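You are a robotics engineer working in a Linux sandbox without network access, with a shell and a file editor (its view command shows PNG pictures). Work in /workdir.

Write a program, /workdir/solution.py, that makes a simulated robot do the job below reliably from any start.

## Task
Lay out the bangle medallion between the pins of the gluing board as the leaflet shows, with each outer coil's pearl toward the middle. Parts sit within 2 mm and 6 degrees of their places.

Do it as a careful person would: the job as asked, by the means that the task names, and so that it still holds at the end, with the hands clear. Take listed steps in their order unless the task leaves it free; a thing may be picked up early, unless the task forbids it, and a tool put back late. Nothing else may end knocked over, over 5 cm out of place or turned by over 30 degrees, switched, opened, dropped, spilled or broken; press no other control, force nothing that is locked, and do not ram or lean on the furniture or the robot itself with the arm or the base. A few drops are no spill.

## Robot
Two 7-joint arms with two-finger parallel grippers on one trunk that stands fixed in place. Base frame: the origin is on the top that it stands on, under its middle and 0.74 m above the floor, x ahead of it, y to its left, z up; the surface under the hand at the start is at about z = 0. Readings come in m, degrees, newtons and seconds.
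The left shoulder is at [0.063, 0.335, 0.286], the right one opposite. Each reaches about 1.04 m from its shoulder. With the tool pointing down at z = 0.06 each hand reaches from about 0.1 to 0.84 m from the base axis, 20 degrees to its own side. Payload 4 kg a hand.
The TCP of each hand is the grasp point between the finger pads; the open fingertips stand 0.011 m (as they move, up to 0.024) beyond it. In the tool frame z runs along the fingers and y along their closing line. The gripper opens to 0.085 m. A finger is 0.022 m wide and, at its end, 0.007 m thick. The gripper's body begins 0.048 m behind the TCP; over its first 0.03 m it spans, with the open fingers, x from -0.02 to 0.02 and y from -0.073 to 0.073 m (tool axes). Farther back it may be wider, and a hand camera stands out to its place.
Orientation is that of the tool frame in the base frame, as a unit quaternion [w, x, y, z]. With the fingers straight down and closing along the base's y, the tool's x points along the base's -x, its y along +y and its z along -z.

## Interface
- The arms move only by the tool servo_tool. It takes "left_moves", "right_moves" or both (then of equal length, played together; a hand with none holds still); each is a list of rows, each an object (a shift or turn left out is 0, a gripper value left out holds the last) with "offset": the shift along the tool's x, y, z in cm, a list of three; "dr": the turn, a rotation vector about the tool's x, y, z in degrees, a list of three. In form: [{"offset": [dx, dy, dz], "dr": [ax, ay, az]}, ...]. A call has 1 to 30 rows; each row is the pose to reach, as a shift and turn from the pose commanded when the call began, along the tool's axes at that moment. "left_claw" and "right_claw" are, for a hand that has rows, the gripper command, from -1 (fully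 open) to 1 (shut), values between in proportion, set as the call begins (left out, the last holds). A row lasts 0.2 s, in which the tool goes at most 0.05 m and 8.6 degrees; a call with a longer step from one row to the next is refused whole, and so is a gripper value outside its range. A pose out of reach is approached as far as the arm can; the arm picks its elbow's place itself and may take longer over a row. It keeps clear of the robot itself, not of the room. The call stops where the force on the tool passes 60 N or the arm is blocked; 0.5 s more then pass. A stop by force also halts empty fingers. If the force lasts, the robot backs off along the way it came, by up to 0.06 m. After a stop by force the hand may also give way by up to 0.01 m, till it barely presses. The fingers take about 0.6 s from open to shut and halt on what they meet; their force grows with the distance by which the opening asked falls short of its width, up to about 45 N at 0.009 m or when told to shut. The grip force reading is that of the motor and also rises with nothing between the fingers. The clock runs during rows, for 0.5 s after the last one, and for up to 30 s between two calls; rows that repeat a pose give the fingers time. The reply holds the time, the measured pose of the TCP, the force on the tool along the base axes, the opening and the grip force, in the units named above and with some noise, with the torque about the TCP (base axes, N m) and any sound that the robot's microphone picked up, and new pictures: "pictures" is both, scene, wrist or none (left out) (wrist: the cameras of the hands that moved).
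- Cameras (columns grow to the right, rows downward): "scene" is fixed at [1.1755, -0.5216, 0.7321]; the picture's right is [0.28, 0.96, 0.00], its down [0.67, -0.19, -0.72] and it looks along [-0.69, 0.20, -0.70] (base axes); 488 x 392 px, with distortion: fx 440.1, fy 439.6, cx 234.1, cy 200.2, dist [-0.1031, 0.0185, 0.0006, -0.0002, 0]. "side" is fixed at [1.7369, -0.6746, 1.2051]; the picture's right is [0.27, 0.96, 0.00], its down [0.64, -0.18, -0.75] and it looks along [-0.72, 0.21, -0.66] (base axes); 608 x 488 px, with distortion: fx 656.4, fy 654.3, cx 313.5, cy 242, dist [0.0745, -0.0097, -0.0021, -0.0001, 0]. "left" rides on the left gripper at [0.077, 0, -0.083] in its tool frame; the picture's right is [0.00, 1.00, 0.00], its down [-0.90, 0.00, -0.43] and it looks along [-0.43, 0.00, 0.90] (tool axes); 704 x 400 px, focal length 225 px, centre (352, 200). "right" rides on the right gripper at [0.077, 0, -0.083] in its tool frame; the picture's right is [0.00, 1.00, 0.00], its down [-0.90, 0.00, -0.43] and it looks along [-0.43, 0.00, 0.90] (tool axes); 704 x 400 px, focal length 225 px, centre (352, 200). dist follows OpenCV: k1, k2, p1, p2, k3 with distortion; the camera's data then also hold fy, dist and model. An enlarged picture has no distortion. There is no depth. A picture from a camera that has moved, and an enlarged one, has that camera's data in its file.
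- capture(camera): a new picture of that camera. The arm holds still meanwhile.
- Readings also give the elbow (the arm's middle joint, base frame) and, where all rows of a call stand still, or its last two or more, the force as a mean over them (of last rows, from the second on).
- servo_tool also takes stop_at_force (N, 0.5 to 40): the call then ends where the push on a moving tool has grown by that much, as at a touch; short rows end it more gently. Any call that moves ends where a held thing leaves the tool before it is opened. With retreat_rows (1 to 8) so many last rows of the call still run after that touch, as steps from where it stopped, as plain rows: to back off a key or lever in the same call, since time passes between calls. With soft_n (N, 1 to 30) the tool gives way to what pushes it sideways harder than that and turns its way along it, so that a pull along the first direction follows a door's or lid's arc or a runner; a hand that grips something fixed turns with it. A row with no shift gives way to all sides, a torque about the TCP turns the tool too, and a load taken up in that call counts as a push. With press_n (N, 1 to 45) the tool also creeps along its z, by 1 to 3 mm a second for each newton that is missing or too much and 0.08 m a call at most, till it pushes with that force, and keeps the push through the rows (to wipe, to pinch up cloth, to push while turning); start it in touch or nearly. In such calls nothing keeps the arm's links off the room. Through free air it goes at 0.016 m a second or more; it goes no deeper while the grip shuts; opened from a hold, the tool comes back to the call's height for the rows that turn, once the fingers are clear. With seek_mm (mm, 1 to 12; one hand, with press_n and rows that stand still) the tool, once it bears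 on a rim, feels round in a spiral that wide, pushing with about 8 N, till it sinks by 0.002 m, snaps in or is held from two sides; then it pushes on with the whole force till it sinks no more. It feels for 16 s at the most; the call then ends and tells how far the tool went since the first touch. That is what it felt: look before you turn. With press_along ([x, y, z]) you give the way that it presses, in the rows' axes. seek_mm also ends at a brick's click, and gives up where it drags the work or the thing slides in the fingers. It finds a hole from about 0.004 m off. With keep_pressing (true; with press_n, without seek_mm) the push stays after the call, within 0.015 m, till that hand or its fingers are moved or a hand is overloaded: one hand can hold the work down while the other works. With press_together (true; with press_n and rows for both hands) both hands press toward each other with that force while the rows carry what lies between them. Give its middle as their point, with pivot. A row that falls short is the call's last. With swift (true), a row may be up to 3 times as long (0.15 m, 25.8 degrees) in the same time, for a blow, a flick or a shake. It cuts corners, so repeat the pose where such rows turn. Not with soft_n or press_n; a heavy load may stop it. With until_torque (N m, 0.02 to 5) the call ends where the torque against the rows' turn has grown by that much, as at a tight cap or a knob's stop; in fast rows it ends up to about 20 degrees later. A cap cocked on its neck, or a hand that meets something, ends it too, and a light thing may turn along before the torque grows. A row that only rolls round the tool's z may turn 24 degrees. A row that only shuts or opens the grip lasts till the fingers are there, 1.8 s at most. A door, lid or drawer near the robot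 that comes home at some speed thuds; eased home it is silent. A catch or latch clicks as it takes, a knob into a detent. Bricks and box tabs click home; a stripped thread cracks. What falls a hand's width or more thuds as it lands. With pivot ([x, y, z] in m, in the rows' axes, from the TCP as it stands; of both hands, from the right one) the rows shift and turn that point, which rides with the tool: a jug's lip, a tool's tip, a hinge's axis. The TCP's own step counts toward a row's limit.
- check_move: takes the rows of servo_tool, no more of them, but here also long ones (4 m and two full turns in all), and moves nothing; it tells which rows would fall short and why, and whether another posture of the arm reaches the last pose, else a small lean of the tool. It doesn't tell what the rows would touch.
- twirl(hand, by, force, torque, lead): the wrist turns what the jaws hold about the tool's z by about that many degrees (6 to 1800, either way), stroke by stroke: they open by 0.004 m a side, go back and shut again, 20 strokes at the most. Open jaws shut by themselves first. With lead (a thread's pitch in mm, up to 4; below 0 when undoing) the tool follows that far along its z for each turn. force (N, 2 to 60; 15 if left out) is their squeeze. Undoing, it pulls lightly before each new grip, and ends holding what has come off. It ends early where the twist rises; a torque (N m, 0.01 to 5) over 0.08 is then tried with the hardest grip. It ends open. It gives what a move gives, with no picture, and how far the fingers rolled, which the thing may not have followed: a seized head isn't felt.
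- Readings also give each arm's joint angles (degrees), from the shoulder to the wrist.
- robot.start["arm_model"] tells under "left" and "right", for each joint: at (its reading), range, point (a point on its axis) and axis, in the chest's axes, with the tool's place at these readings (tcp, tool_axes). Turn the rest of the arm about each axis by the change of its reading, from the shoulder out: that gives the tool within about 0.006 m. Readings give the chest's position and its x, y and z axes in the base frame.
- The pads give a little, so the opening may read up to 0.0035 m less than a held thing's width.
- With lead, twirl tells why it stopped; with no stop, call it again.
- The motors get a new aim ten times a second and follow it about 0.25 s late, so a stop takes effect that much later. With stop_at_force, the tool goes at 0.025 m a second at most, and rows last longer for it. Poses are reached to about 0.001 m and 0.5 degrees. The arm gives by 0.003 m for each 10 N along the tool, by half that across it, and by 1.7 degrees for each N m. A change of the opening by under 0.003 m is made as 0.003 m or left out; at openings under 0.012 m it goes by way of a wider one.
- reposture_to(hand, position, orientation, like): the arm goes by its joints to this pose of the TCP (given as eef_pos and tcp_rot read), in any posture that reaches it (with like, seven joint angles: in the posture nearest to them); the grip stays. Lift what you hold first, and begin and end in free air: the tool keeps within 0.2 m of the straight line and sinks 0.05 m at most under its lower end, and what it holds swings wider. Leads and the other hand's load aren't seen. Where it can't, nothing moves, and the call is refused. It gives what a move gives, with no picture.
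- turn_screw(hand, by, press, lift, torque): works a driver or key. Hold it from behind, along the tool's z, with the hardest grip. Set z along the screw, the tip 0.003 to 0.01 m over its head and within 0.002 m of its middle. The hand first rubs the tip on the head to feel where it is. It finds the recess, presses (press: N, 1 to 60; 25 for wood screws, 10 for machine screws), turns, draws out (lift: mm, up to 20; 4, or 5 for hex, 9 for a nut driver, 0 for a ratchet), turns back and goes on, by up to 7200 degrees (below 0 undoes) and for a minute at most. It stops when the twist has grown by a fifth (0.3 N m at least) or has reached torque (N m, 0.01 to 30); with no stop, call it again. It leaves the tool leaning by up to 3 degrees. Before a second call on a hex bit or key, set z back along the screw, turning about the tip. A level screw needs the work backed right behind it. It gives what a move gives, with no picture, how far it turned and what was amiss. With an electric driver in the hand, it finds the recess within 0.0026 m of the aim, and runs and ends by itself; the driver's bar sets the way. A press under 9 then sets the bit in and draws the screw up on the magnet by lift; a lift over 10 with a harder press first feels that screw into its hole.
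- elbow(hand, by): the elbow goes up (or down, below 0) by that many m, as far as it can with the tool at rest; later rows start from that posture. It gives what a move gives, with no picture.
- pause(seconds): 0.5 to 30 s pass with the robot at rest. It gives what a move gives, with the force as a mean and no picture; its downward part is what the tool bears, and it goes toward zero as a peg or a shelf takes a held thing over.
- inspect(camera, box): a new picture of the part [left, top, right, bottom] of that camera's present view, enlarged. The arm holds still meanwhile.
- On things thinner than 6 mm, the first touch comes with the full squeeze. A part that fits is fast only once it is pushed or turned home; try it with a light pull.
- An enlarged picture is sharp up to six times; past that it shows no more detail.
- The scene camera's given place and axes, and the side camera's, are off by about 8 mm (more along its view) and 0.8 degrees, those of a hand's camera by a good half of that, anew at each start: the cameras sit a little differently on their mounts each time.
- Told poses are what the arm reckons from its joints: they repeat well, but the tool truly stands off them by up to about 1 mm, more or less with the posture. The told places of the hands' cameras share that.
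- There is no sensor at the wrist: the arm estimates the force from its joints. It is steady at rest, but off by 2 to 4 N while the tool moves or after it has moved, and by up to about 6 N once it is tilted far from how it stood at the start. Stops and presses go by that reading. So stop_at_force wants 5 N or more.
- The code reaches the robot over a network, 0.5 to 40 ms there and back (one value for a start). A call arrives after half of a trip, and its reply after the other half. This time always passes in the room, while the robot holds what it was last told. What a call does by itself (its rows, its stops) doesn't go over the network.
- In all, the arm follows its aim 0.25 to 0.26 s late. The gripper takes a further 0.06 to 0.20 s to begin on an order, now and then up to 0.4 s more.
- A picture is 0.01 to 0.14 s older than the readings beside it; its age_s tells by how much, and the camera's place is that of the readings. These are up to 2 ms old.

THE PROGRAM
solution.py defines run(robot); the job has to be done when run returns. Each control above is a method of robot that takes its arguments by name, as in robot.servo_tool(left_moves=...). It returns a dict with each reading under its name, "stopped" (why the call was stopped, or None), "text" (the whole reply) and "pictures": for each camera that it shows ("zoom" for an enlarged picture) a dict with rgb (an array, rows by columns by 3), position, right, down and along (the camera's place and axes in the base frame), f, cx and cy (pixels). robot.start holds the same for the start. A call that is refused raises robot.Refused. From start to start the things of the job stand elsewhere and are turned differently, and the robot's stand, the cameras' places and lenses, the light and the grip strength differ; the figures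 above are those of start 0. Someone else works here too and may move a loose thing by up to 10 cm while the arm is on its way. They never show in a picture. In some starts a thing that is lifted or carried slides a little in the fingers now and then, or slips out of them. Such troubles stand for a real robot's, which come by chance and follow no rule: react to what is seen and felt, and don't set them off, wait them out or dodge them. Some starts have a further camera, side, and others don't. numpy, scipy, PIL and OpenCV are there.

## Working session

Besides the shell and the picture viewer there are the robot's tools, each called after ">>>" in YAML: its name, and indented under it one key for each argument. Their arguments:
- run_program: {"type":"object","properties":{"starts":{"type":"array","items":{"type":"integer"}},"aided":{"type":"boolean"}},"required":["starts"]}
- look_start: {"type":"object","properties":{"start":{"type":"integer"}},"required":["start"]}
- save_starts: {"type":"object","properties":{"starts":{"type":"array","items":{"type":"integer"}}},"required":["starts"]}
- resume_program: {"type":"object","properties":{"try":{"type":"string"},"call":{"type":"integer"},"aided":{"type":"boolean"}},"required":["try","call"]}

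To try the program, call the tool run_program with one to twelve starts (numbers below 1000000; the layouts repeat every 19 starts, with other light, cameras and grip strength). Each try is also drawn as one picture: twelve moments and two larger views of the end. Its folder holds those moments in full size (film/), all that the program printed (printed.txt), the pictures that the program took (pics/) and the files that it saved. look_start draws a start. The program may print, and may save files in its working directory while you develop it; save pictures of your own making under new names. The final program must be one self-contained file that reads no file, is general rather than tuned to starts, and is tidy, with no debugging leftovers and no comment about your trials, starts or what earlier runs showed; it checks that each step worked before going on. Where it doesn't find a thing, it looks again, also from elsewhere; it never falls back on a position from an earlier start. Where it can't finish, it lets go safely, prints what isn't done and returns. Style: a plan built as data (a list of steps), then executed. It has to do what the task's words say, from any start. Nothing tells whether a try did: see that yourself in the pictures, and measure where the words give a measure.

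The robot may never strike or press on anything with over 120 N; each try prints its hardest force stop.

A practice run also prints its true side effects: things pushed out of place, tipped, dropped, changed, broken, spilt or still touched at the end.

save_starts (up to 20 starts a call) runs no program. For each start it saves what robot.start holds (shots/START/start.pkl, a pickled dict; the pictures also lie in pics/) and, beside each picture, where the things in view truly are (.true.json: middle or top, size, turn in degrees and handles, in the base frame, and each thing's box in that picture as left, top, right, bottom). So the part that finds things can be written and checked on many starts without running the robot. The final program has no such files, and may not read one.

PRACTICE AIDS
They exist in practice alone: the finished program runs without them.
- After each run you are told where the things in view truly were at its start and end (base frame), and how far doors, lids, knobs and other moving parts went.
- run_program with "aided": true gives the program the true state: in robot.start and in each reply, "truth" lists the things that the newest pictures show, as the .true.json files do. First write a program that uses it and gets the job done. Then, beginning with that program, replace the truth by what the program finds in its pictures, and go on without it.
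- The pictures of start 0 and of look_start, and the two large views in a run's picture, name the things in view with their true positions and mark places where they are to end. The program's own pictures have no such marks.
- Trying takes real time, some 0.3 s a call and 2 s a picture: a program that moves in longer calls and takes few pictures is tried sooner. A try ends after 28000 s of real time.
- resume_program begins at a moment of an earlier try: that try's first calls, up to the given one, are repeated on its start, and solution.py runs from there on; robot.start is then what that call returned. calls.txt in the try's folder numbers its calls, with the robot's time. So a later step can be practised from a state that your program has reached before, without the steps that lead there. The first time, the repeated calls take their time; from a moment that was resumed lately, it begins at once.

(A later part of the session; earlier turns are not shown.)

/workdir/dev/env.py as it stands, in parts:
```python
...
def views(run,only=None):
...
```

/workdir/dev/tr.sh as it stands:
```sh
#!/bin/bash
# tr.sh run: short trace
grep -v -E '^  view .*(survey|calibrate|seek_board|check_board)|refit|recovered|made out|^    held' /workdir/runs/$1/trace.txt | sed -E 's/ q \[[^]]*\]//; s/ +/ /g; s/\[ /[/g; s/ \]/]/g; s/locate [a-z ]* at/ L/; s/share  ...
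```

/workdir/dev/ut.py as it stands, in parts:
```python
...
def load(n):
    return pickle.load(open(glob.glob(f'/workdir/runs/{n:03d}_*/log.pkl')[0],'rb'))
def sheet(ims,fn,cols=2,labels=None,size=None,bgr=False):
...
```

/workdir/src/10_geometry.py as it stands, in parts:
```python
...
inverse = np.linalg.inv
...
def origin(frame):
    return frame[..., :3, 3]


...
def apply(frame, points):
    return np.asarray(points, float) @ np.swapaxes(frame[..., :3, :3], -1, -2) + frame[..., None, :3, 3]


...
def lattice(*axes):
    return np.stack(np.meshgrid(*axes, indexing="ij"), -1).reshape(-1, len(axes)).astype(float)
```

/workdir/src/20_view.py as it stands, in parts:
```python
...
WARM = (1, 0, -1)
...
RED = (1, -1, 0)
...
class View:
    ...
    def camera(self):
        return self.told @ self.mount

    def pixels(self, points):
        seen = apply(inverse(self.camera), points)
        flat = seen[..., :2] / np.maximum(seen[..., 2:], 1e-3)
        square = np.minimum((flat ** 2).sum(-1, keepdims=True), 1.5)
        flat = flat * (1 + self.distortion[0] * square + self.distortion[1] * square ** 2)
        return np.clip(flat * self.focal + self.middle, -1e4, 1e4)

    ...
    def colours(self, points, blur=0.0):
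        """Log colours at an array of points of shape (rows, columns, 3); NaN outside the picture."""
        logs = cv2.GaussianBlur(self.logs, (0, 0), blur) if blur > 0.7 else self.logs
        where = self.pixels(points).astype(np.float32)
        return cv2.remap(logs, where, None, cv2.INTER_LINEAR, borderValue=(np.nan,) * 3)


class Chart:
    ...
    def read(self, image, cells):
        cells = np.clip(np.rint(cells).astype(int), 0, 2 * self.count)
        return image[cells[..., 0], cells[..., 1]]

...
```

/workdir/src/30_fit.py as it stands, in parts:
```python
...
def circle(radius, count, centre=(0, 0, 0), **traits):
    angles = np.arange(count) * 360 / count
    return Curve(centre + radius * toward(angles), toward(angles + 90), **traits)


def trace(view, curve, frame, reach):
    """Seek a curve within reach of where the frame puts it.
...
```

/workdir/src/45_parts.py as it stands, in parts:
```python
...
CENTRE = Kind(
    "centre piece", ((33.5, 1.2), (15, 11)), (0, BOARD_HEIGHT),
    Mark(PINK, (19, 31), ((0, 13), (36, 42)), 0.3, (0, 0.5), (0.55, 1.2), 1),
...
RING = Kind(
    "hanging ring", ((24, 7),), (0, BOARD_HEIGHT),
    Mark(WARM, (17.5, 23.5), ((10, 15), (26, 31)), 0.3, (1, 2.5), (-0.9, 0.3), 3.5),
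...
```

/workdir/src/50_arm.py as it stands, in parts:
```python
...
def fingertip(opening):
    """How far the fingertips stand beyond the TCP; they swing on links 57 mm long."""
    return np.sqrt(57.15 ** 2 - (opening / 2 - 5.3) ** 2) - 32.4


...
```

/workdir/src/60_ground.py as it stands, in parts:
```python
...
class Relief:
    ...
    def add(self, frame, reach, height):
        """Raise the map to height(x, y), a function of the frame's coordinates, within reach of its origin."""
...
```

View /workdir/dev/a.png

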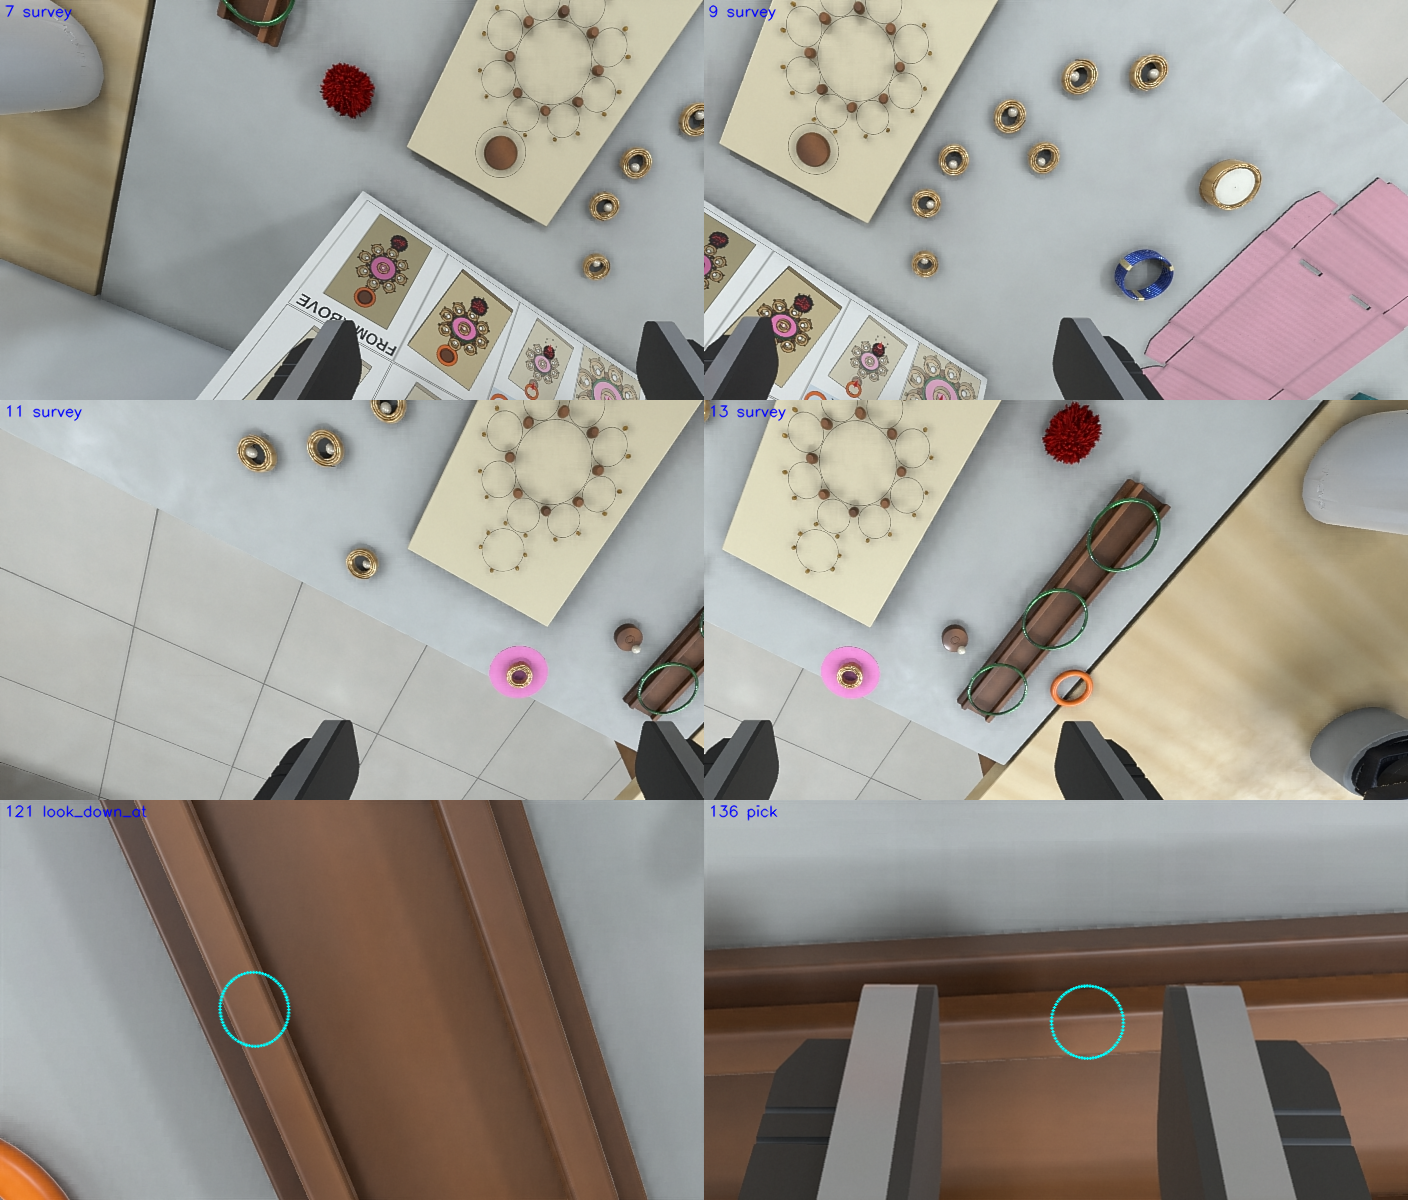

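```bash
cd /workdir/dev; cat > t41.py <<'E'
from env import *
import os
for f in sorted(glob.glob('/workdir/runs/01[5-9]_*/moves.pkl')):
    M=pickle.load(open(f,'rb')); q=np.array([m[5] for m in M])[4:]
    i=q[:,5].argmin()
    print(f.split('/')[-2],'q6min',q[i].round().astype(int),'|q3|max %.0f |q5|max %.0f |q7|max %.0f q6max %.0f q4max %.0f'%(abs(q[:,2]).max(),abs(q[:,4]).max(),abs(q[:,6]).max(),q[:,5].max(),q[:,3].max()))
E
python t41.py
```

```text
015_start0 q6min [  26   27   19  126   39   24 -105] |q3|max 111 |q5|max 73 |q7|max 113 q6max 100 q4max 138
015_start6 q6min [ -21   38  -18  118   26   26 -102] |q3|max 84 |q5|max 74 |q7|max 125 q6max 97 q4max 137
015_start8 q6min [ 37  34  29 136 -36  23  68] |q3|max 99 |q5|max 65 |q7|max 143 q6max 101 q4max 140
015_start9 q6min [  25   27   19  126   38   24 -104] |q3|max 76 |q5|max 71 |q7|max 139 q6max 91 q4max 141
016_start0 q6min [  26   27   18  126   39   24 -104] |q3|max 94 |q5|max 67 |q7|max 114 q6max 101 q4max 137
016_start10 q6min [  27   27   21  127   38   23 -104] |q3|max 112 |q5|max 66 |q7|max 122 q6max 110 q4max 127
016_start14 q6min [-18  35 -16 131  33  17 -87] |q3|max 62 |q5|max 59 |q7|max 103 q6max 89 q4max 138
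016_start18 q6min [  1  28   8 140 -18  12  93] |q3|max 62 |q5|max 53 |q7|max 133 q6max 89 q4max 144
016_start3 q6min [  15   26    6  126   48   28 -114] |q3|max 103 |q5|max 77 |q7|max 148 q6max 104 q4max 139
016_start9 q6min [-27  34 -20 131  33  20 -21] |q3|max 79 |q5|max 68 |q7|max 119 q6max 95 q4max 142
018_start0 q6min [ -20   35  -17  131   33   18 -105] |q3|max 137 |q5|max 64 |q7|max 109 q6max 93 q4max 143
018_start10 q6min [  26   27   20  127   38   23 -104] |q3|max 85 |q5|max 76 |q7|max 119 q6max 96 q4max 140
018_start21 q6min [ 34  28  30 126  27  21 -93] |q3|max 63 |q5|max 60 |q7|max 107 q6max 89 q4max 143
018_start23 q6min [  28   27   21  126   37   23 -102] |q3|max 88 |q5|max 72 |q7|max 131 q6max 99 q4max 142
018_start26 q6min [-23  31  -7 138  15  17  -8] |q3|max 45 |q5|max 33 |q7|max 108 q6max 85 q4max 140
018_start3 q6min [ -27   34  -12  134   27   14 -105] |q3|max 81 |q5|max 68 |q7|max 137 q6max 95 q4max 139
018_start30 q6min [-46  36 -36 136  58  24 -10] |q3|max 76 |q5|max 67 |q7|max 131 q6max 93 q4max 142
018_start31 q6min [  8  31 -12 138  30  13 -18] |q3|max 49 |q5|max 46 |q7|max 98 q6max 85 q4max 139
018_start32 q6min [ 44  32  46 127   1  19 -66] |q3|max 65 |q5|max 49 |q7|max 109 q6max 87 q4max 142
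018_start34 q6min [-42  38 -36 140  70  22 -37] |q3|max 84 |q5|max 70 |q7|max 147 q6max 97 q4max 141
018_start35 q6min [ 32  28  27 127  31  21 -97] |q3|max 72 |q5|max 57 |q7|max 125 q6max 92 q4max 141
018_start36 q6min [  24   59  112   70  114 -118 -175] |q3|max 112 |q5|max 168 |q7|max 176 q6max 95 q4max 140
```

```bash
cd /workdir/dev; cat > t42.py <<'E'
from env import *
ims=[];lab=[]
for r in sorted(x.split('/')[-1] for x in glob.glob('/workdir/runs/01[68]_*')):
    V=views(r,lambda n,e:e['step']=='pearl' and any(f['frame'] is not None for f in e['fits']))
    out=[]
    for v in V:
        if v is None: continue
        f=max((f for f in v.e['fits'] if f['frame'] is not None),key=lambda f:f['share'])
        c=origin(f['frame'])+4.5*Z
        P=c+lattice(np.arange(-2.5,2.6,.5),np.arange(-2.5,2.6,.5),[0])@v.camera[:3,:3].T
        col=np.nanmedian(v.colours(P[None])[0],0)
        out.append('%s %.2f w%.2f r%.2f'%(v.tag[:7],f['share'],col@WARM,col@RED))
        if v.tag=='look_down_at' and len(out)<=(4 if r=='016_start3' else 1):
            u=v.pixels(c[None])[0].astype(int); im=cv2.copyMakeBorder(v.rgb,120,120,120,120,0)[u[1]:u[1]+240,u[0]:u[0]+240]; ims.append(im); lab.append(r[2:])
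    if out: print(r,' | '.join(out[:7]))
sheet(ims,'a.png',6,lab)
E
python t42.py
```

```text
016_start14 look_do 1.00 w0.22 r0.06 | pick 1.00 w0.20 r0.05 | check_h 0.64 w0.31 r0.10 | check_h 0.76 w0.28 r0.08 | attempt 0.82 w0.22 r0.07
016_start18 look_do 0.99 w0.22 r0.06 | pick 1.00 w0.23 r0.06 | check_h 0.64 w0.28 r0.07 | check_h 0.86 w0.30 r0.09 | attempt 0.89 w0.25 r0.08
016_start3 look_do 1.00 w0.21 r0.06 | pick 1.00 w0.25 r0.07 | look_do 0.74 w0.70 r0.35 | pick 0.67 w0.64 r0.33 | look_do 0.46 w0.76 r0.37 | pick 0.94 w0.47 r0.27 | look_do 0.57 w0.74 r0.37
016_start9 look_do 1.00 w0.20 r0.05 | pick 1.00 w0.20 r0.05 | check_h 0.62 w0.22 r0.06 | check_h 0.74 w0.23 r0.07 | attempt 0.93 w0.23 r0.07
018_start0 look_do 1.00 w0.25 r0.07 | pick 1.00 w0.22 r0.07 | check_h 0.65 w0.23 r0.07 | check_h 0.69 w0.26 r0.08 | attempt 0.68 w0.25 r0.08
018_start10 look_do 1.00 w0.21 r0.05 | pick 1.00 w0.21 r0.05 | check_h 0.85 w0.27 r0.07 | check_h 0.89 w0.28 r0.09 | attempt 1.00 w0.26 r0.08 | look_do 1.00 w0.21 r0.06
018_start21 look_do 1.00 w0.19 r0.05 | pick 1.00 w0.19 r0.05 | check_h 0.82 w0.26 r0.08 | check_h 0.93 w0.26 r0.09 | attempt 0.86 w0.23 r0.08
018_start23 look_do 1.00 w0.21 r0.05 | pick 1.00 w0.21 r0.05 | check_h 0.54 w0.17 r0.04 | check_h 0.85 w0.19 r0.05 | attempt 0.99 w0.21 r0.07
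018_start26 look_do 0.99 w0.19 r0.04 | pick 1.00 w0.22 r0.05 | check_h 0.76 w0.10 r0.01 | check_h 0.72 w0.10 r0.01 | attempt 1.00 w0.19 r0.06
018_start3 look_do 1.00 w0.22 r0.06 | pick 1.00 w0.21 r0.06 | check_h 0.72 w0.27 r0.08 | check_h 0.83 w0.23 r0.06 | check_h 0.88 w0.25 r0.05 | attempt 1.00 w0.22 r0.06 | look_do 1.00 w0.21 r0.05
018_start30 look_do 1.00 w0.20 r0.05 | pick 1.00 w0.18 r0.02 | check_h 0.56 w0.20 r-0.12 | check_h 0.75 w0.26 r0.08 | check_h 0.58 w0.26 r0.06 | attempt 0.85 w0.21 r0.06
018_start31 look_do 1.00 w0.22 r0.06 | pick 1.00 w0.21 r0.06 | check_h 0.74 w0.18 r0.04 | check_h 0.74 w0.18 r0.04 | attempt 0.94 w0.21 r0.05
018_start32 look_do 0.99 w0.22 r0.06 | pick 1.00 w0.21 r0.06 | check_h 0.76 w0.28 r0.08 | check_h 0.81 w0.28 r0.08 | attempt 0.99 w0.24 r0.07
018_start34 look_do 1.00 w0.21 r0.05 | pick 1.00 w0.20 r0.05 | check_h 0.74 w0.22 r0.06 | check_h 0.86 w0.23 r0.05 | attempt 1.00 w0.21 r0.06
018_start35 look_do 1.00 w0.20 r0.05 | pick 1.00 w0.20 r0.05 | check_h 0.74 w0.26 r0.06 | check_h 0.78 w0.26 r0.08 | attempt 1.00 w0.22 r0.06
018_start36 look_do 0.35 w0.65 r0.33 | look_do 0.35 w0.68 r0.35 | look_do 0.33 w0.68 r0.35 | pick 0.31 w0.52 r0.27 | pick 0.32 w0.62 r0.32
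```

View /workdir/dev/a.png

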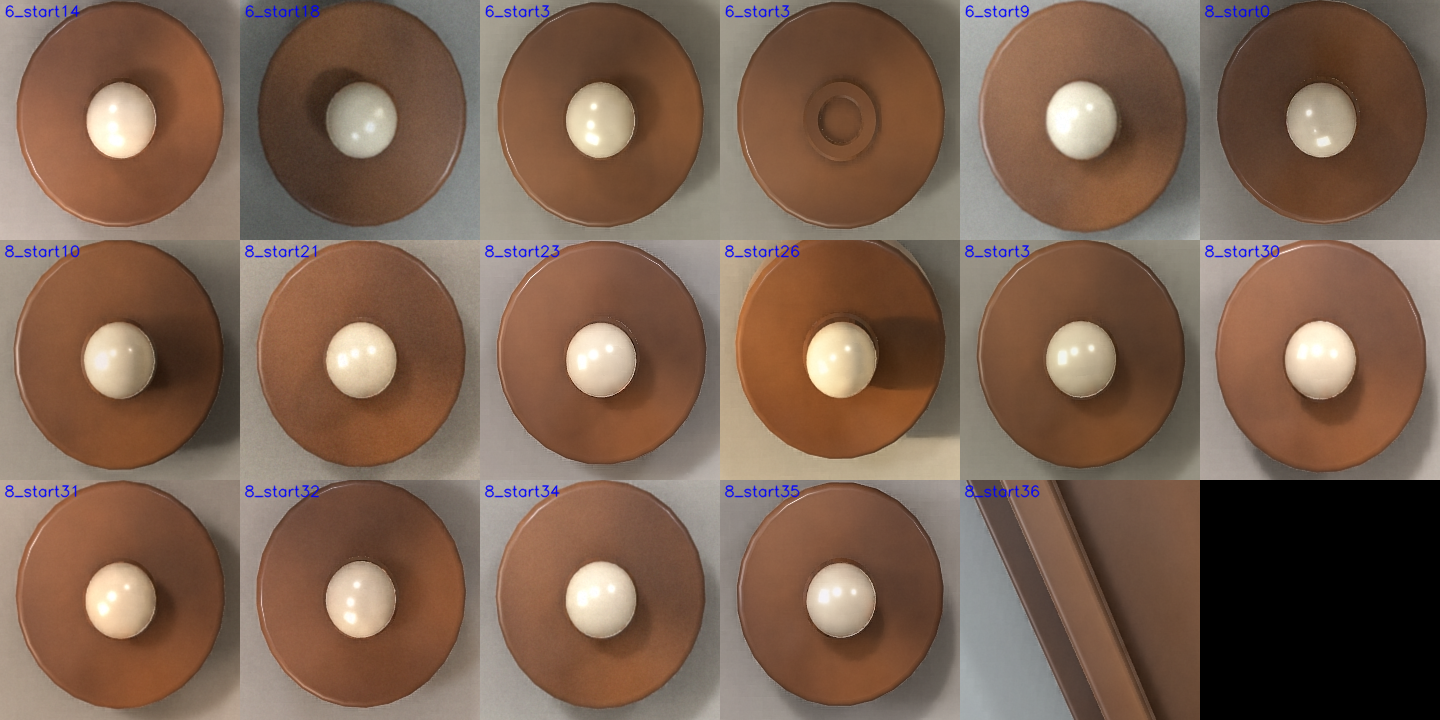

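```bash
cd /workdir/dev; cat > t43.py <<'E'
from env import *
V=views('016_start3',lambda n,e:e['step']=='pearl' and e['tag']=='survey' and e['centre'] is not None)
V=[v for v in V if v][:4]
ims=[]
for v in V:
    im=v.rgb.copy(); u=v.pixels(np.array([[354,-468,4.5]]))[0].astype(int); cv2.circle(im,tuple(int(x) for x in u),16,(0,255,255),1); ims.append(im)
sheet([ims[0],ims[3]],'a.png',2,['0','3'])
E
python t43.py
```

```text
(no output)
```

View /workdir/dev/a.png

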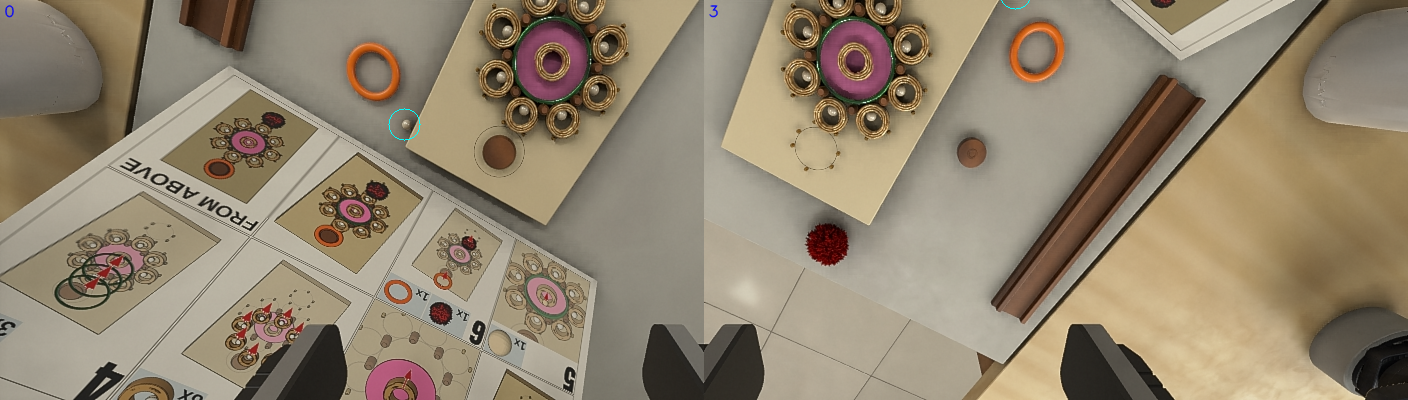

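```bash
cd /workdir/dev; cat > t44.py <<'E'
from env import *
import re
for r in ('016_start10','018_start23','018_start34','018_start35'):
    T=open(f'/workdir/runs/{r}/trace.txt').read().split('\n')
    for i,l in enumerate(T):
        if 'left the tool' in l and 'STOPPED' in l:
            j=max(k for k in range(i) if 'TRUTH' in T[k]); 
            print(r,re.sub(r' +',' ',T[j])[:60],'|',re.search(r'row \d+',l)[0],*[re.sub(r' +',' ',x) for x in re.findall(r'p\[[^]]*\]',l)],[x for x in T[i+1:i+2]][0][:9])
            n=0
            for m in T[i:i+40]:
                if 'locate' in m or m.startswith('survey'): print('      ',re.sub(r' +',' ',m)[:130]); n+=1
                if 'grip' in m or n>2: break
E
python t44.py; W=170 ./tr.sh 018_start34 | sed -n '/== coil 1/,/== coil 2/p' | head -24
```

```text
016_start10  locate coil at [ 525.4 -611.6 0.5] yaw -41.0 lean 0.0 moved | row 5 p[ 518.7 -606.9 77.1] p[ 519.2 -606.9 76.9] !! pick t
        locate coil at [ 523.1 -612.3 0.1] yaw -37.0 lean 0.0 moved [-1.7 -0.4 0.1] -37.0 share 1.00/124 TRUTH d[-2.9 0.7] z0 dyaw 0.0
016_start10  locate coil at [ 622.8 -519. 0.1] yaw 159.8 lean 0.0 moved  | row 4 p[ 544. -492.3 78.2] p[ 533.7 -488.9 78. ] !! place 
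       survey cpu 6.7 co(727,-583,0) co(559,-663,0) co(691,-424,0) co(659,-472,0) co(607,-605,0) co(255,-353,0) ba(281,-338,16) ba(350,-2
        locate coil at [ 656.4 -467.1 -0. ] yaw 11.3 lean 0.0 moved [-2.2 4.6 -0. ] 11.3 share 0.99/123 TRUTH d[-2.6 -0.1] z-0 dyaw -0.7
016_start10  locate coil at [ 629.3 -457. 0.4] yaw 12.3 lean 0.0 moved [ | row 5 p[ 612. -457.1 78.5] p[ 542.9 -446.3 78.1] !! place 
       survey cpu 6.7 co(690,-424,0) co(605,-604,0) co(728,-583,0) co(561,-664,0) co(441,-74,0) ba(282,-339,16) ba(350,-268,16) ba(418,-1
        locate coil at [ 691.2 -420.6 0.8] yaw 138.3 lean 0.0 moved [1.6 3.2 0.8] 138.3 share 1.00/124 TRUTH d[-0.8 -0.6] z1 dyaw -1.7
018_start23  locate coil at [ 607. -607.5 -0.7] yaw 70.0 lean 0.0 moved  | row 5 p[ 589.2 -563.6 77.5] p[ 534.5 -412.6 77.1] !! place 
       survey cpu 8.7 co(695,-566,0) co(737,-493,0) co(595,-577,0) co(641,-668,0) ba(252,-303,16) ba(321,-233,16) ba(390,-164,16) pe(403,
        locate coil at [ 594.1 -576.7 -0.2] yaw 104.8 lean 0.0 moved [-0.5 0.1 -0.2] 104.8 share 0.99/123 TRUTH d[ 1.1 -0.7] z-0 dyaw -1.
018_start23  locate coil at [ 695.5 -565.9 -0.4] yaw 154.5 lean 0.0 move | row 5 p[ 640.9 -516.9 76.3] p[ 495.8 -395.9 76.5] !! place 
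       survey cpu 8.3 co(656,-539,0) co(736,-494,0) co(641,-669,0) ba(251,-303,16) ba(320,-234,16) ba(390,-165,16) pe(402,-309,12) ha(345
        locate coil at [ 658.4 -538. 0.5] yaw -173.5 lean 0.0 moved [2.2 1. 0.5] -173.5 share 1.00/124 TRUTH d[ 1.4 -0. ] z1 dyaw -0.5
018_start23  locate coil at [ 658.1 -538. -0.8] yaw -174.7 lean 0.0 move | row 5 p[ 662.8 -536.8 77.4] p[ 662.4 -536.8 77.5] !! pick t
       survey cpu 8.8 co(659,-538,0) co(737,-493,0) co(641,-668,0) ba(252,-303,16) ba(321,-234,16) ba(391,-164,16) pe(403,-309,12) ha(347
        locate coil at [ 657.5 -538.9 0.6] yaw -164.5 lean 0.0 moved [-1. -0.9 0.6] -164.5 share 1.00/124 TRUTH d[1.5 0.1] z1 dyaw -0.5
018_start34  locate coil at [ 525.9 -593.1 0.6] yaw -60.7 lean 0.0 moved | row 1 p[ 457. -490.6 77.8] p[ 457.3 -490.8 88.9] !! recove
       survey cpu 9.8 co(461,-486,18) co(712,-549,0) co(644,-595,0) co(586,-688,0) co(659,-473,0) co(570,-550,0) co(624,-513,0) co(736,-4
        locate coil at [ 460.6 -492.2 21.4] yaw 92.1 lean 13.4 moved [-0.3 -5.8 3.4] 92.1 share 1.00/124 TRUTH d[-0.4 -2.2] z4 dyaw -0.9 
018_start35  locate coil at [ 561. -615.7 0.2] yaw -160.7 lean 0.0 moved | row 6 p[ 537. -568.2 77.5] p[ 496.9 -505.6 77.7] !! place 
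        locate coil at [ 541.8 -581.3 1.6] yaw -176.4 lean 6.6 moved [ 8.9 -14.7 -3.4] -176.4 share 0.98/121 TRUTH d[ 1.8 -0.3] z2 dyaw 5
018_start35  locate pompom at [ 422.3 -267.8 0.3] yaw -0.0 lean 0.0 move | row 5 p[ 489.3 -329.2 79.8] p[ 557.4 -391.7 80.4] !! place 
       survey cpu 2.0 po(458,-299,0) leaflet ([382.0, -628.0, 0.0, 0.0, 0.0, 50.0], 9) rests 3
        locate pompom at [ 457.2 -299.1 0.2] yaw 0.0 lean 0.0 moved [-0.8 -0.5 0.2] 0.0 share 0.99/71 TRUTH d[ 0.2 -1.1] z0
== coil 1
 view 21 down c57 t75 p[523.4 -525.7 81.9] h90 tw112 lean0 F [-0.8 0.9 -0.8] op 85.3/0
  L [525.3 -592.6 -0.2] yaw -61.7 lean 0.0 moved [1.9 1.4 -0.2] -61.7 1.00/124 T d[-0.7 0.4] z-0 dyaw 0.3
 grip p[522.1 -587.2 28.8] h120 tw149 lean0 op 42.5 held [6.2 0 29] cpu 0.6
 view 22 pick c59 t77 p[521.5 -587.6 72.7] h120 tw148 lean0 F [0.4 1.3 -0.2] op 42.4/0
  L [525.9 -593.1 0.6] yaw -60.7 lean 0.0 moved [0.6 -0.5 0.7] 1.0 1.00/124 T d[-0.1 -0.1] z1 dyaw 1.3
 lower True err [0.1 -0.4 -0.2] F [0.1 0.2 2.4]
 picked op 28.4/17 [5.7 -0.3 28.9]
 board [496.07 -451.35 17.75] -135.12 0.72/283
 view 24 hold c66 t87 p[457.4 -490.9 76.8] h-134 tw247 lean0 F [0.2 -2.3 -0.1] op 28.4/16
 locate coil NONE
!! hold it isn't to be seen in the fingers
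!! place it isn't to be seen in the fingers
 STOPPED stopped in row 1 (right hand): the held thing left the tool; the commanded pose is now the measured one p[457 -490.6 77.8] h-134 tw247 lean0 goal p[457.3 -490.8 
!! recover the arm stopped short (stopped in row 1 (right hand): the held thing left the tool; the commanded pose is now the measured one)
 view 25 down c70 t90 p[443.5 -495.4 99.3] h-140 tw242 lean0 F [0.4 0.6 -1.3] op 85.3/0
survey cpu 9.8 co(461,-486,18) co(712,-549,0) co(644,-595,0) co(586,-688,0) co(659,-473,0) co(570,-550,0) co(624,-513,0) co(736,-490,0) ba(240,-331,16) ba(306,-259,16) ba
 view 34 down c85 t115 p[473.3 -419.3 99.5] h80 tw91 lean0 F [0 -0.1 0.7] op 85.3/0
  L [460.6 -492.2 21.4] yaw 92.1 lean 13.4 moved [-0.3 -5.8 3.4] 92.1 1.00/124 T d[-0.4 -2.2] z4 dyaw -0.9 tilt 13
 board [496.04 -451.63 17.48] -135.10 0.79/357
 seated coil 1 False [-4.3 -3.7 3.9] lean 13.4 yaw 47.2
 grip p[461 -490.7 51.6] h75 tw82 lean20 op 42.5 held [-8.8 0.1 28.9] cpu 2.1
 view 36 pick c88 t119 p[460.3 -490.3 74.8] h75 tw82 lean20 F [1.5 2 1.2] op 42.8/0
  L [460.4 -492.7 21.5] yaw 91.0 lean 13.4 moved [-0.2 -0.5 0.1] -1.1 1.00/124 T d[-0.6 -2.7] z5 dyaw -2.0 tilt 13
```

```bash
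cd /workdir; for r in runs/018_*; do echo "${r#runs/018_}: $(grep -E 'seated (centre|pearl|pompom|hanging)' $r/trace.txt | sed -E 's/seated //; s/lean.*//; s/True/+/; s/False/-/; s/ +/ /g; s/\[ /[/; s/centre piece/c/; s/hanging ring/r/; s/pompom/po/; s/pearl/pe/' | tr -d '\n')"; done; grep -h 'seated coil . False' runs/018_*/trace.txt | sed -E 's/ +/ /g' | tr '\n' ';'
```

```text
start0:  c + [-0.1 -0.4 0.4]  pe + [0.5 0.4 -0. ]  r + [0. -0.5 0.6]  po + [-0.3 0.2 0.2]  pe + [0.1 0.4 0. ]  r - [0.6 -0.8 -2.6]  po + [-0.5 -0.6 0. ]  r + [-1.4 -0.3 0.3]  pe + [0.7 0.4 0. ]  r - [1.1 -0.8 -2.1]  po + [0.1 -0.5 0. ]  r + [-1.1 0. 0.5] 
start10:  c + [0.6 0.1 0.7]  pe + [0.9 -0.2 0. ]  r - [1.3 -1. 0.3]  r + [-0.4 -0.8 0.2]  po + [-0.5 -0.2 -0.1]  pe - [2. -0.3 0. ]  r - [2. -0.6 0.1]  po - [1.9 -0.6 0. ]  pe + [1.6 -0.6 0.1]  r + [-0.2 -0.6 0.3]  po + [-0.3 -0.9 -0.3]  pe + [1.4 0. 0. ]  r + [1.2 -0.2 0.6]  po + [1. -0.3 0. ] 
start21:  c + [0.6 0.3 0.4]  pe + [-0.8 0.7 0. ]  r + [0. 0.2 -0.1]  po + [0.3 0.6 0. ]  pe + [0.2 0.7 0. ]  r + [0.6 0.7 -0. ]  po + [0.4 0.4 0. ]  pe + [0.1 0.8 0. ]  r + [0.5 0.9 -0.2]  po + [0.4 0.4 0.2] 
start23:  c + [-0. -0.1 0.6]  pe + [0.3 -0.1 -0. ]  r + [0.3 0.2 -0. ]  po + [-1.1 -0.7 0. ]  pe + [-0.9 0.5 -0. ]  r + [-1.4 1.2 0.5]  po + [-0.4 0.2 -0. ]  pe + [-0.5 0.5 -0. ]  r + [-0.8 1. 0. ]  po + [-0.1 -0.4 0.5] 
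start26:  c + [0.6 0.1 0.5]  pe + [-0.1 0.4 0. ]  r + [0.2 0.1 0.3]  po - [-1.8 0.5 0.1]  po + [-0.8 0.3 0.1]  pe + [-0.2 0.4 0. ]  r + [-0. 0.2 0.4]  po + [-0.2 0.4 -0. ] 
start3:  c + [-0.8 0. 0.2]  pe - [0.6 -1.2 0. ]  pe - [0.9 -1.3 -0.1]  pe - [0.9 -1.3 -0.1]  pe + [0.2 -1.5 0. ]  r + [0.1 0. 0.4]  po + [-0.7 -0.9 0.1]  pe + [0.7 -1.5 0. ]  r - [1.7 -0.1 -3.5]  po + [-0. -0.9 0.1]  r + [-0.7 0.2 0.9]  pe - [1.4 -1.6 0. ]  r - [2.3 -0.7 -2.6]  po + [0.6 -0.6 0.1]  pe + [0.5 -1.3 -0.2]  r + [-0.4 0.1 0.4] 
start30:  c + [-0.5 -0.1 0.5]  pe + [-0. 0.3 0. ]  r + [0.4 -0.2 0.3]  po + [-0.4 0.7 0.1]  pe + [1. 0.3 0. ]  r + [1. 0.2 0.2]  po + [0.3 0.8 0.2]  pe + [0.9 0.3 0. ]  r + [0.9 0.1 0.2]  po + [0.5 0.6 0.1] 
start31:  c + [0.2 0.2 0.4]  pe + [0.5 0.3 0. ]  r + [1. -0.3 0.3]  po + [0.1 -1. 0.1]  pe + [0.3 0.3 -0. ]  r + [1.1 -0. -0.2]  po + [0.6 -0.9 0. ] 
start32:  c + [-0.4 -0.3 0.4]  pe + [-0.4 -0.2 0. ]  r + [0.7 -0. 0.5]  po + [-0.7 0.5 0. ]  pe + [0.7 0.3 -0. ]  r - [2.1 0.7 -0.1]  po - [1.7 1.2 0. ]  r + [-0.3 0.4 0.4]  po + [0.3 0.9 0. ]  pe + [0.4 0.5 0. ]  r - [2. 0.9 -0.1]  po - [1.7 1.4 0. ]  r + [-0.7 0.5 0.5]  po + [0.5 1. -0.2] 
start34:  c + [0.2 0.2 0.4]  pe + [0.1 0.5 0. ]  r + [0.7 -0.6 -0.3]  po + [-0.1 0.3 -0.1]  pe + [1.3 0.6 0. ]  r + [1.8 -0.1 -0.4]  po + [0.9 0.9 0. ] 
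start35:  c + [0.2 -0.1 0.6]  pe + [-0.1 0.3 0. ]  r + [0.4 -0.1 0.2]  po + [-0.4 -0.2 0.2]  pe + [0.1 -0.3 0. ]  r - [1.1 -0.6 -2.1]  po + [-0.4 -0.2 0.2]  r + [-1. 0.1 0.1]  pe + [-0.1 -0.2 -0. ]  r + [0.7 0.1 0.4]  po + [-0.8 -0.1 0.5] 
start36:  c + [-0.8 0.2 0.4] 
 seated coil 4 False [-1.3 -0.2 0.1] lean 0.0 yaw 0.5; seated coil 2 False [-1.2 1.4 0.4] lean 0.0 yaw -0.0; seated coil 4 False [0.9 0.4 1.1] lean 0.0 yaw 6.5; seated coil 2 False [ 0.6 -2.5 0.3] lean 0.0 yaw 3.2; seated coil 2 False [ 0.8 -0. 0.9] lean 0.0 yaw 8.3; seated coil 2 False [0.4 1. 1.5] lean 0.0 yaw 8.2; seated coil 2 False [-0.2 -1.1 0.4] lean 0.0 yaw -1.0; seated coil 7 False [-0. 0.5 0.7] lean 0.0 yaw 4.5; seated coil 4 False [ 0.9 -0. 1.6] lean 0.0 yaw 12.2; seated coil 7 False [-0.1 -0.1 0.4] lean 0.0 yaw 6.0; seated coil 4 False [ 0.9 -0.1 1.5] lean 0.0 yaw 12.0; seated coil 5 False [ 1.1 -0.1 1.6] lean 0.0 yaw 7.3; seated coil 7 False [-0.1 0. 0.4] lean 0.0 yaw 5.8; seated coil 5 False [-0.7 0.1 1.9] lean 0.0 yaw 1.2; seated coil 2 False [-1. -0.3 0.3] lean 0.0 yaw 1.2; seated coil 4 False [0.5 0.9 0.3] lean 0.0 yaw 0.7; seated coil 6 False [0.4 0.6 0.6] lean 0.0 yaw 3.8; seated coil 4 False [0.6 1.8 0.6] lean 0.0 yaw 4.5; seated coil 4 False [0.6 1.8 1.3] lean 0.0 yaw 4.8; seated coil 1 False [-4.3 -3.7 3.9] lean 13.4 yaw 47.2; seated coil 3 False [1. 0.3 0.8] lean 2.5 yaw 1.0; seated coil 3 False [1. 0.3 0.9] lean 0.0 yaw 1.0; seated coil 3 False [-0.9 0.6 0.5] lean 0.0 yaw 1.0; seated coil 6 False [-0.1 0.1 0.8] lean 0.0 yaw -4.3; seated coil 6 False [-0.2 0.4 0.6] lean 0.0 yaw -4.3;
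```

```bash
cd /workdir; for s in 3 10 21; do sed -n '/== pearl/,/== hanging/p' runs/018_start$s/trace.txt | sed -E 's/ q \[[^]]*\]//; s/ +/ /g; s/yaw [-0-9.]+ lean [0-9.]+ //' | grep -v -E 'check_board|made out' | head -19 | cut -c1-125; done
```

```text
== pearl
 view 99 look_down_at c345 t404 p[ 355.3 -382.5 94.4] h-150 tw219 lean0 wr323 F [ 0.1 -1.3 -0.5] op 84.7/0
 locate pearl at [ 414.3 -348. 12. ] moved [-0.7 -0.2 0. ] 0.0 share 1.00/72 TRUTH d[ 0.3 -1. ] z0
 grip p[ 414.3 -348. 39.4] h-145 tw217 lean0 wr363 op 21.8 held [-0. -0. 27.4] cpu 0.5
 view 100 pick c347 t407 p[ 415. -347.4 71.9] h-145 tw217 lean0 wr371 F [-1. -0.3 0.2] op 21.5/0
 locate pearl at [ 414.7 -348.1 12. ] moved [ 0.4 -0.1 -0. ] 0.0 share 1.00/72 TRUTH d[ 0.7 -1.1] z-0
 lower True err [0.2 0.1 0.3] F [ 0.4 -0.8 1.4]
 picked op 8.7/6 [-0.2 -0. 27.6]
 board [ 496.92 -451.51 17.32] -135.17 share 0.55/120
 view 102 check_hold c355 t420 p[ 497.8 -451.6 75.9] h-160 tw215 lean0 wr468 F [-2.3 1.1 -0.2] op 8.7/5
 locate pearl at [ 498.1 -452.6 48.3] moved [ 0.5 -1.1 -0. ] 0.0 share 0.72/52 TRUTH d[ 1.1 -0.6] z0 tilt 5
 held [-0.1 1.2 27.6]
 lower True err [-0.1 0.2 -0.1] F [-0.8 -0.9 1.5]
 view 103 check_hold c359 t422 p[ 496.6 -450.2 54. ] h-160 tw215 lean0 wr461 F [-0.8 -0.9 1.5] op 8.7/6
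 locate pearl at [ 497.6 -450.9 26.4] moved [0.6 0.4 0. ] 0.0 share 0.83/60 TRUTH d[ 1.6 -0.9] z0 tilt 5
 held [ 0.6 1. 27.6]
 lower True err [ 0. -0.3 -0.4] F [-0.3 0.1 1.8]
 view 104 check_hold c370 t430 p[ 496.1 -451.1 53.7] h-160 tw215 lean0 wr460 F [-0.3 0.1 1.8] op 8.7/5
 locate pearl at [ 497. -452.1 26.1] moved [-0.1 -0.3 0. ] -0.0 share 0.88/63 TRUTH d[ 1. -1.1] z0 tilt 5
== pearl
 view 123 look_down_at c407 t489 p[ 389.1 -315.2 94.4] h-150 tw206 lean0 wr351 F [ 0. -1.4 1.2] op 85.1/0
 locate pearl at [ 448.5 -282.2 12. ] moved [ 0. -1. 0.] 0.0 share 1.00/72 TRUTH d[-1.5 -0.2] z0
 grip p[ 448.5 -282.2 39.4] h-145 tw207 lean0 wr399 op 21.8 held [ 0. 0. 27.4] cpu 0.5
 view 124 pick c409 t491 p[ 448.5 -282.2 72.1] h-145 tw207 lean0 wr407 F [ 0.7 -0.6 -1.6] op 22.1/0
 locate pearl at [ 448.4 -282.2 12. ] moved [-0.1 0.1 -0. ] 0.0 share 1.00/72 TRUTH d[-1.6 -0.2] z0
 lower True err [ 0.2 -0. 0.6] F [-0.3 -1.6 -1.8]
 picked op 8.7/4 [-0.2 0.1 28. ]
 board [ 495.23 -450.9 17.95] -135.12 share 0.52/116
 view 126 check_hold c417 t505 p[ 494.8 -451.1 76.1] h-167 tw208 lean0 wr464 F [-1.2 0. -0.7] op 8.7/3
 locate pearl at [ 494. -450.8 48.1] moved [-0.6 0.2 0. ] -0.0 share 0.85/61 TRUTH d[-2. 0.2] z0 tilt 3
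 held [-0.7 -0.3 28. ]
 lower True err [-0.4 0.2 -0.1] F [-0.3 0.3 0.1]
 view 127 check_hold c421 t508 p[ 495.7 -450.9 54.7] h-167 tw208 lean0 wr460 F [-0.3 0.3 0.1] op 8.7/4
 locate pearl at [ 495.7 -450.7 26.7] moved [0.8 0. 0. ] -0.0 share 0.89/64 TRUTH d[-1.3 0.3] z-0 tilt 3
 held [ 0.1 -0.1 28. ]
 board [ 495.27 -450.89 18.12] -135.11 share 0.48/107
 view 129 attempt c431 t515 p[ 495.1 -451.8 72.9] h-167 tw208 lean0 wr463 F [-1.8 -1.5 1.2] op 13.1/0
 locate pearl at [ 494.5 -451.4 19.3] moved [-0.8 -0.5 0. ] 0.0 share 1.00/72 TRUTH d[-1.5 -0.4] z0 tilt 3
== pearl
 view 109 look_down_at c364 t453 p[ 415.5 -318. 94.5] h-150 tw207 lean0 wr375 F [ 1.2 -1.2 -0.5] op 85.2/0
 locate pearl at [ 475.3 -283.7 12. ] moved [-0.7 0.5 -0. ] 0.0 share 1.00/72 TRUTH d[0.3 0.3] z-0
 grip p[ 475.3 -283.7 39.4] h-145 tw208 lean0 wr424 op 21.8 held [-0. -0. 27.4] cpu 0.5
 view 110 pick c366 t455 p[ 475.4 -284. 71.8] h-145 tw208 lean0 wr431 F [ 0.7 -0.7 -1.6] op 22.4/0
 locate pearl at [ 475.2 -283.4 12. ] moved [-0.1 0.2 -0. ] 0.0 share 1.00/72 TRUTH d[0.2 0.6] z-0
 lower True err [-0.3 -0.2 -0.5] F [ 1. 0.2 -0.4]
 picked op 8.8/3 [ 0.3 0.2 28. ]
 board [ 497.38 -450.68 18.04] -135.03 share 0.58/129
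 view 112 check_hold c374 t469 p[ 496.3 -450.9 75.1] h-167 tw208 lean0 wr462 F [ 0.2 -0.4 0.3] op 8.8/3
 locate pearl at [ 496.6 -450.3 47.1] moved [-0.2 0.7 0. ] 0.0 share 0.82/59 TRUTH d[0.6 0.7] z0 tilt 2
 held [ 0.3 -0.5 28. ]
 lower True err [ 0.1 0.2 -0.1] F [ 1.4 -1.7 -0.4]
 view 113 check_hold c377 t471 p[ 497.4 -451. 54.7] h-167 tw208 lean0 wr459 F [ 1.4 -1.7 -0.4] op 8.8/3
 locate pearl at [ 497.8 -450.6 26.7] moved [ 0.2 -0.1 0. ] 0.0 share 0.93/67 TRUTH d[0.8 0.4] z-0 tilt 2
 held [ 0.4 -0.3 28. ]
 board [ 497.4 -450.5 18.02] -135.02 share 0.56/125
 view 115 attempt c381 t474 p[ 497.1 -451.4 72.5] h-167 tw207 lean0 wr464 F [ 0.3 1.3 -0.5] op 13.3/0
 locate pearl at [ 498.4 -450.4 19.2] moved [1. 0.1 0. ] 0.0 share 0.86/62 TRUTH d[0.4 0.6] z0 tilt 1
```

```bash
cd /workdir; for r in runs/018_*; do echo ${r#runs/018_} F $(grep picked $r/trace.txt | awk '{print $3}' | cut -d/ -f2 | tr '\n' ' ') ' y' $(grep -A9 picked $r/trace.txt | grep '^    held' | sed -E 's/\[ */[/; s/ +/ /g' | awk '{print $3}' | tr '\n' ' ' | cut -c1-90); done; cd dev; cat > t45.py <<'E'
from env import *
V=[v for v in views('018_start3',lambda n,e:e['tag']=='check_hold') if v]
ims=[];lab=[];seen=set()
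for v in V:
    f=v.e['fits'][-1]
    if f['frame'] is None or v.e['step'] in seen: continue
    seen.add(v.e['step'])
    y=origin(inverse(v.e['tool'])@f['frame'])[1]
    if not(v.e['step']=='pearl' or (abs(y)>0.9 and len(ims)<3 and 'coil' in v.e['step'])): continue
    im=v.rgb.copy(); w=v.e['opening']/2
    for s in (-1,1):
      for d in (0,7):
        P=apply(v.e['tool'],[[11,s*(w+d),fingertip(2*w)-k] for k in (0,25)]); u=v.pixels(P).astype(int)
        cv2.line(im,tuple(map(int,u[0])),tuple(map(int,u[1])),(0,255,255),1)
    ims.append(im); lab.append('%s y %.1f'%(v.e['step'],y))
sheet(ims,'a.png',2,lab)
E
python t45.py
```

```text
start0 F 18 16 18 18 18 19 17 18 17 17 16 17 34 18 10  y 0.9 0.8 -0.2 -0.8 -0.5 -0.6 0.4 0.6 -0. -0.4 -0.7 -1. -0.6 -0.6 0.2 0.7 -1.4 -1.4 -0.8 -0.
start10 F 19 19 18 19 18 18 18 18 19 19 19 18 4 19 10  y 1.5 1.2 -1.8 -1.6 -1.1 -1. 1.1 0.7 -0.1 -0.5 -0.9 -1.3 -1.1 -1.3 -1.4 -1.5 2.3 1.9 -0.7 -0
start21 F 20 20 20 19 20 19 20 20 20 19 20 20 3 20 13  y -0.1 -0.6 -0.1 0. 0.8 0.7 1.3 0.9 -0. -0.5 -1.5 -1.4 1. 1.3 -0.7 -0.6 0. 0.2 -1.2 -0.7 -1.
start23 F 17 17 20 17 20 20 20 20 21 20 17 20 20 20 30 17 16  y -0.3 -0.4 -0.5 -0.5 -0.4 -0.2 0.2 0.6 0.8 0.9 0.8 1.3 -0.2 -0.3 0.8 0.1 0. -0.1 1.1 1.2 0.
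start26 F 19 19 18 20 19 19 20 19 20 19 19 19 30 19 8  y 0.2 -0.1 -0.9 -0.8 -0.6 -0.3 -1.1 -1. -0.7 -1. 0.8 0.8 0.8 -0. -1. -0.9 1.4 1.1 -1.5 -1.1
start3 F 18 19 19 18 18 19 18 19 18 19 19 19 6 19 9  y -0.8 -0.8 1. 1.1 1.8 1.6 0.1 0.4 0.9 1. -0.8 -1. -0.7 -0.8 0.1 0.1 0.5 0.2 1.2 1.3 1.1 1.3
start30 F 17 17 17 17 17 17 17 21 18 17 21 17 25 21 17  y 1.4 1.3 -0.7 -0.8 0.6 0.3 1. 1.1 0.3 -0.2 -0.8 -0.8 1.1 1.6 1.2 0.7 -1.6 -1.4 -0.7 -1. -1.
start31 F 20 20 20 20 20 20 20 18 20 20 20 20 31 20 16  y 0.2 0.2 -0.9 -0.9 -0.5 -0.7 -0.5 -1. -1.3 -1.4 -1.2 -1.4 0.3 0.6 -0.3 -0.6 -1. -1. -1.8 -1
start32 F 18 18 17 17 18 17 17 18 17 17 17 17 20 18 9  y 0.1 0.1 -0.6 -0.7 0.5 0.1 -0.1 -0.3 -0.5 -1. -1. -0.7 0.3 0.4 -2.1 -1.7 -1.5 -1.6 -1.4 -1.
start34 F 16 17 18 18 18 18 18 18 17 18 18 19 18 18 19 20 18 8  y 0.6 0.3 -1.3 -1. -0.3 -0.5 1.3 1.2 1.4 0.7 1.4 1.1 0. 0.5 0.4 0.4 0.2 0.5 -0.9 -0.4 -0.5 -
start35 F 18 18 18 18 18 18 16 17 18 17 18 18 18 19 18 13 12  y 0.1 -0.1 0.7 1. 0.2 -0. 0.5 0.7 0.8 1. 0.7 0.8 0.4 0.4 0.9 1. 1.1 1.4 1.4 1.2 1.6 1.7 1.1
start36 F 18 20 21 18 20 20 20 20 20 20 20 20  y -0.7 -0.1 1.2 1. 0.3 0.1 0.8 0.7 1.1 1.1 0.7 0.8 -0.1 -0.3 0.9 0.5 -0.1 -0.2 0.9 1.3 0.9 0
```

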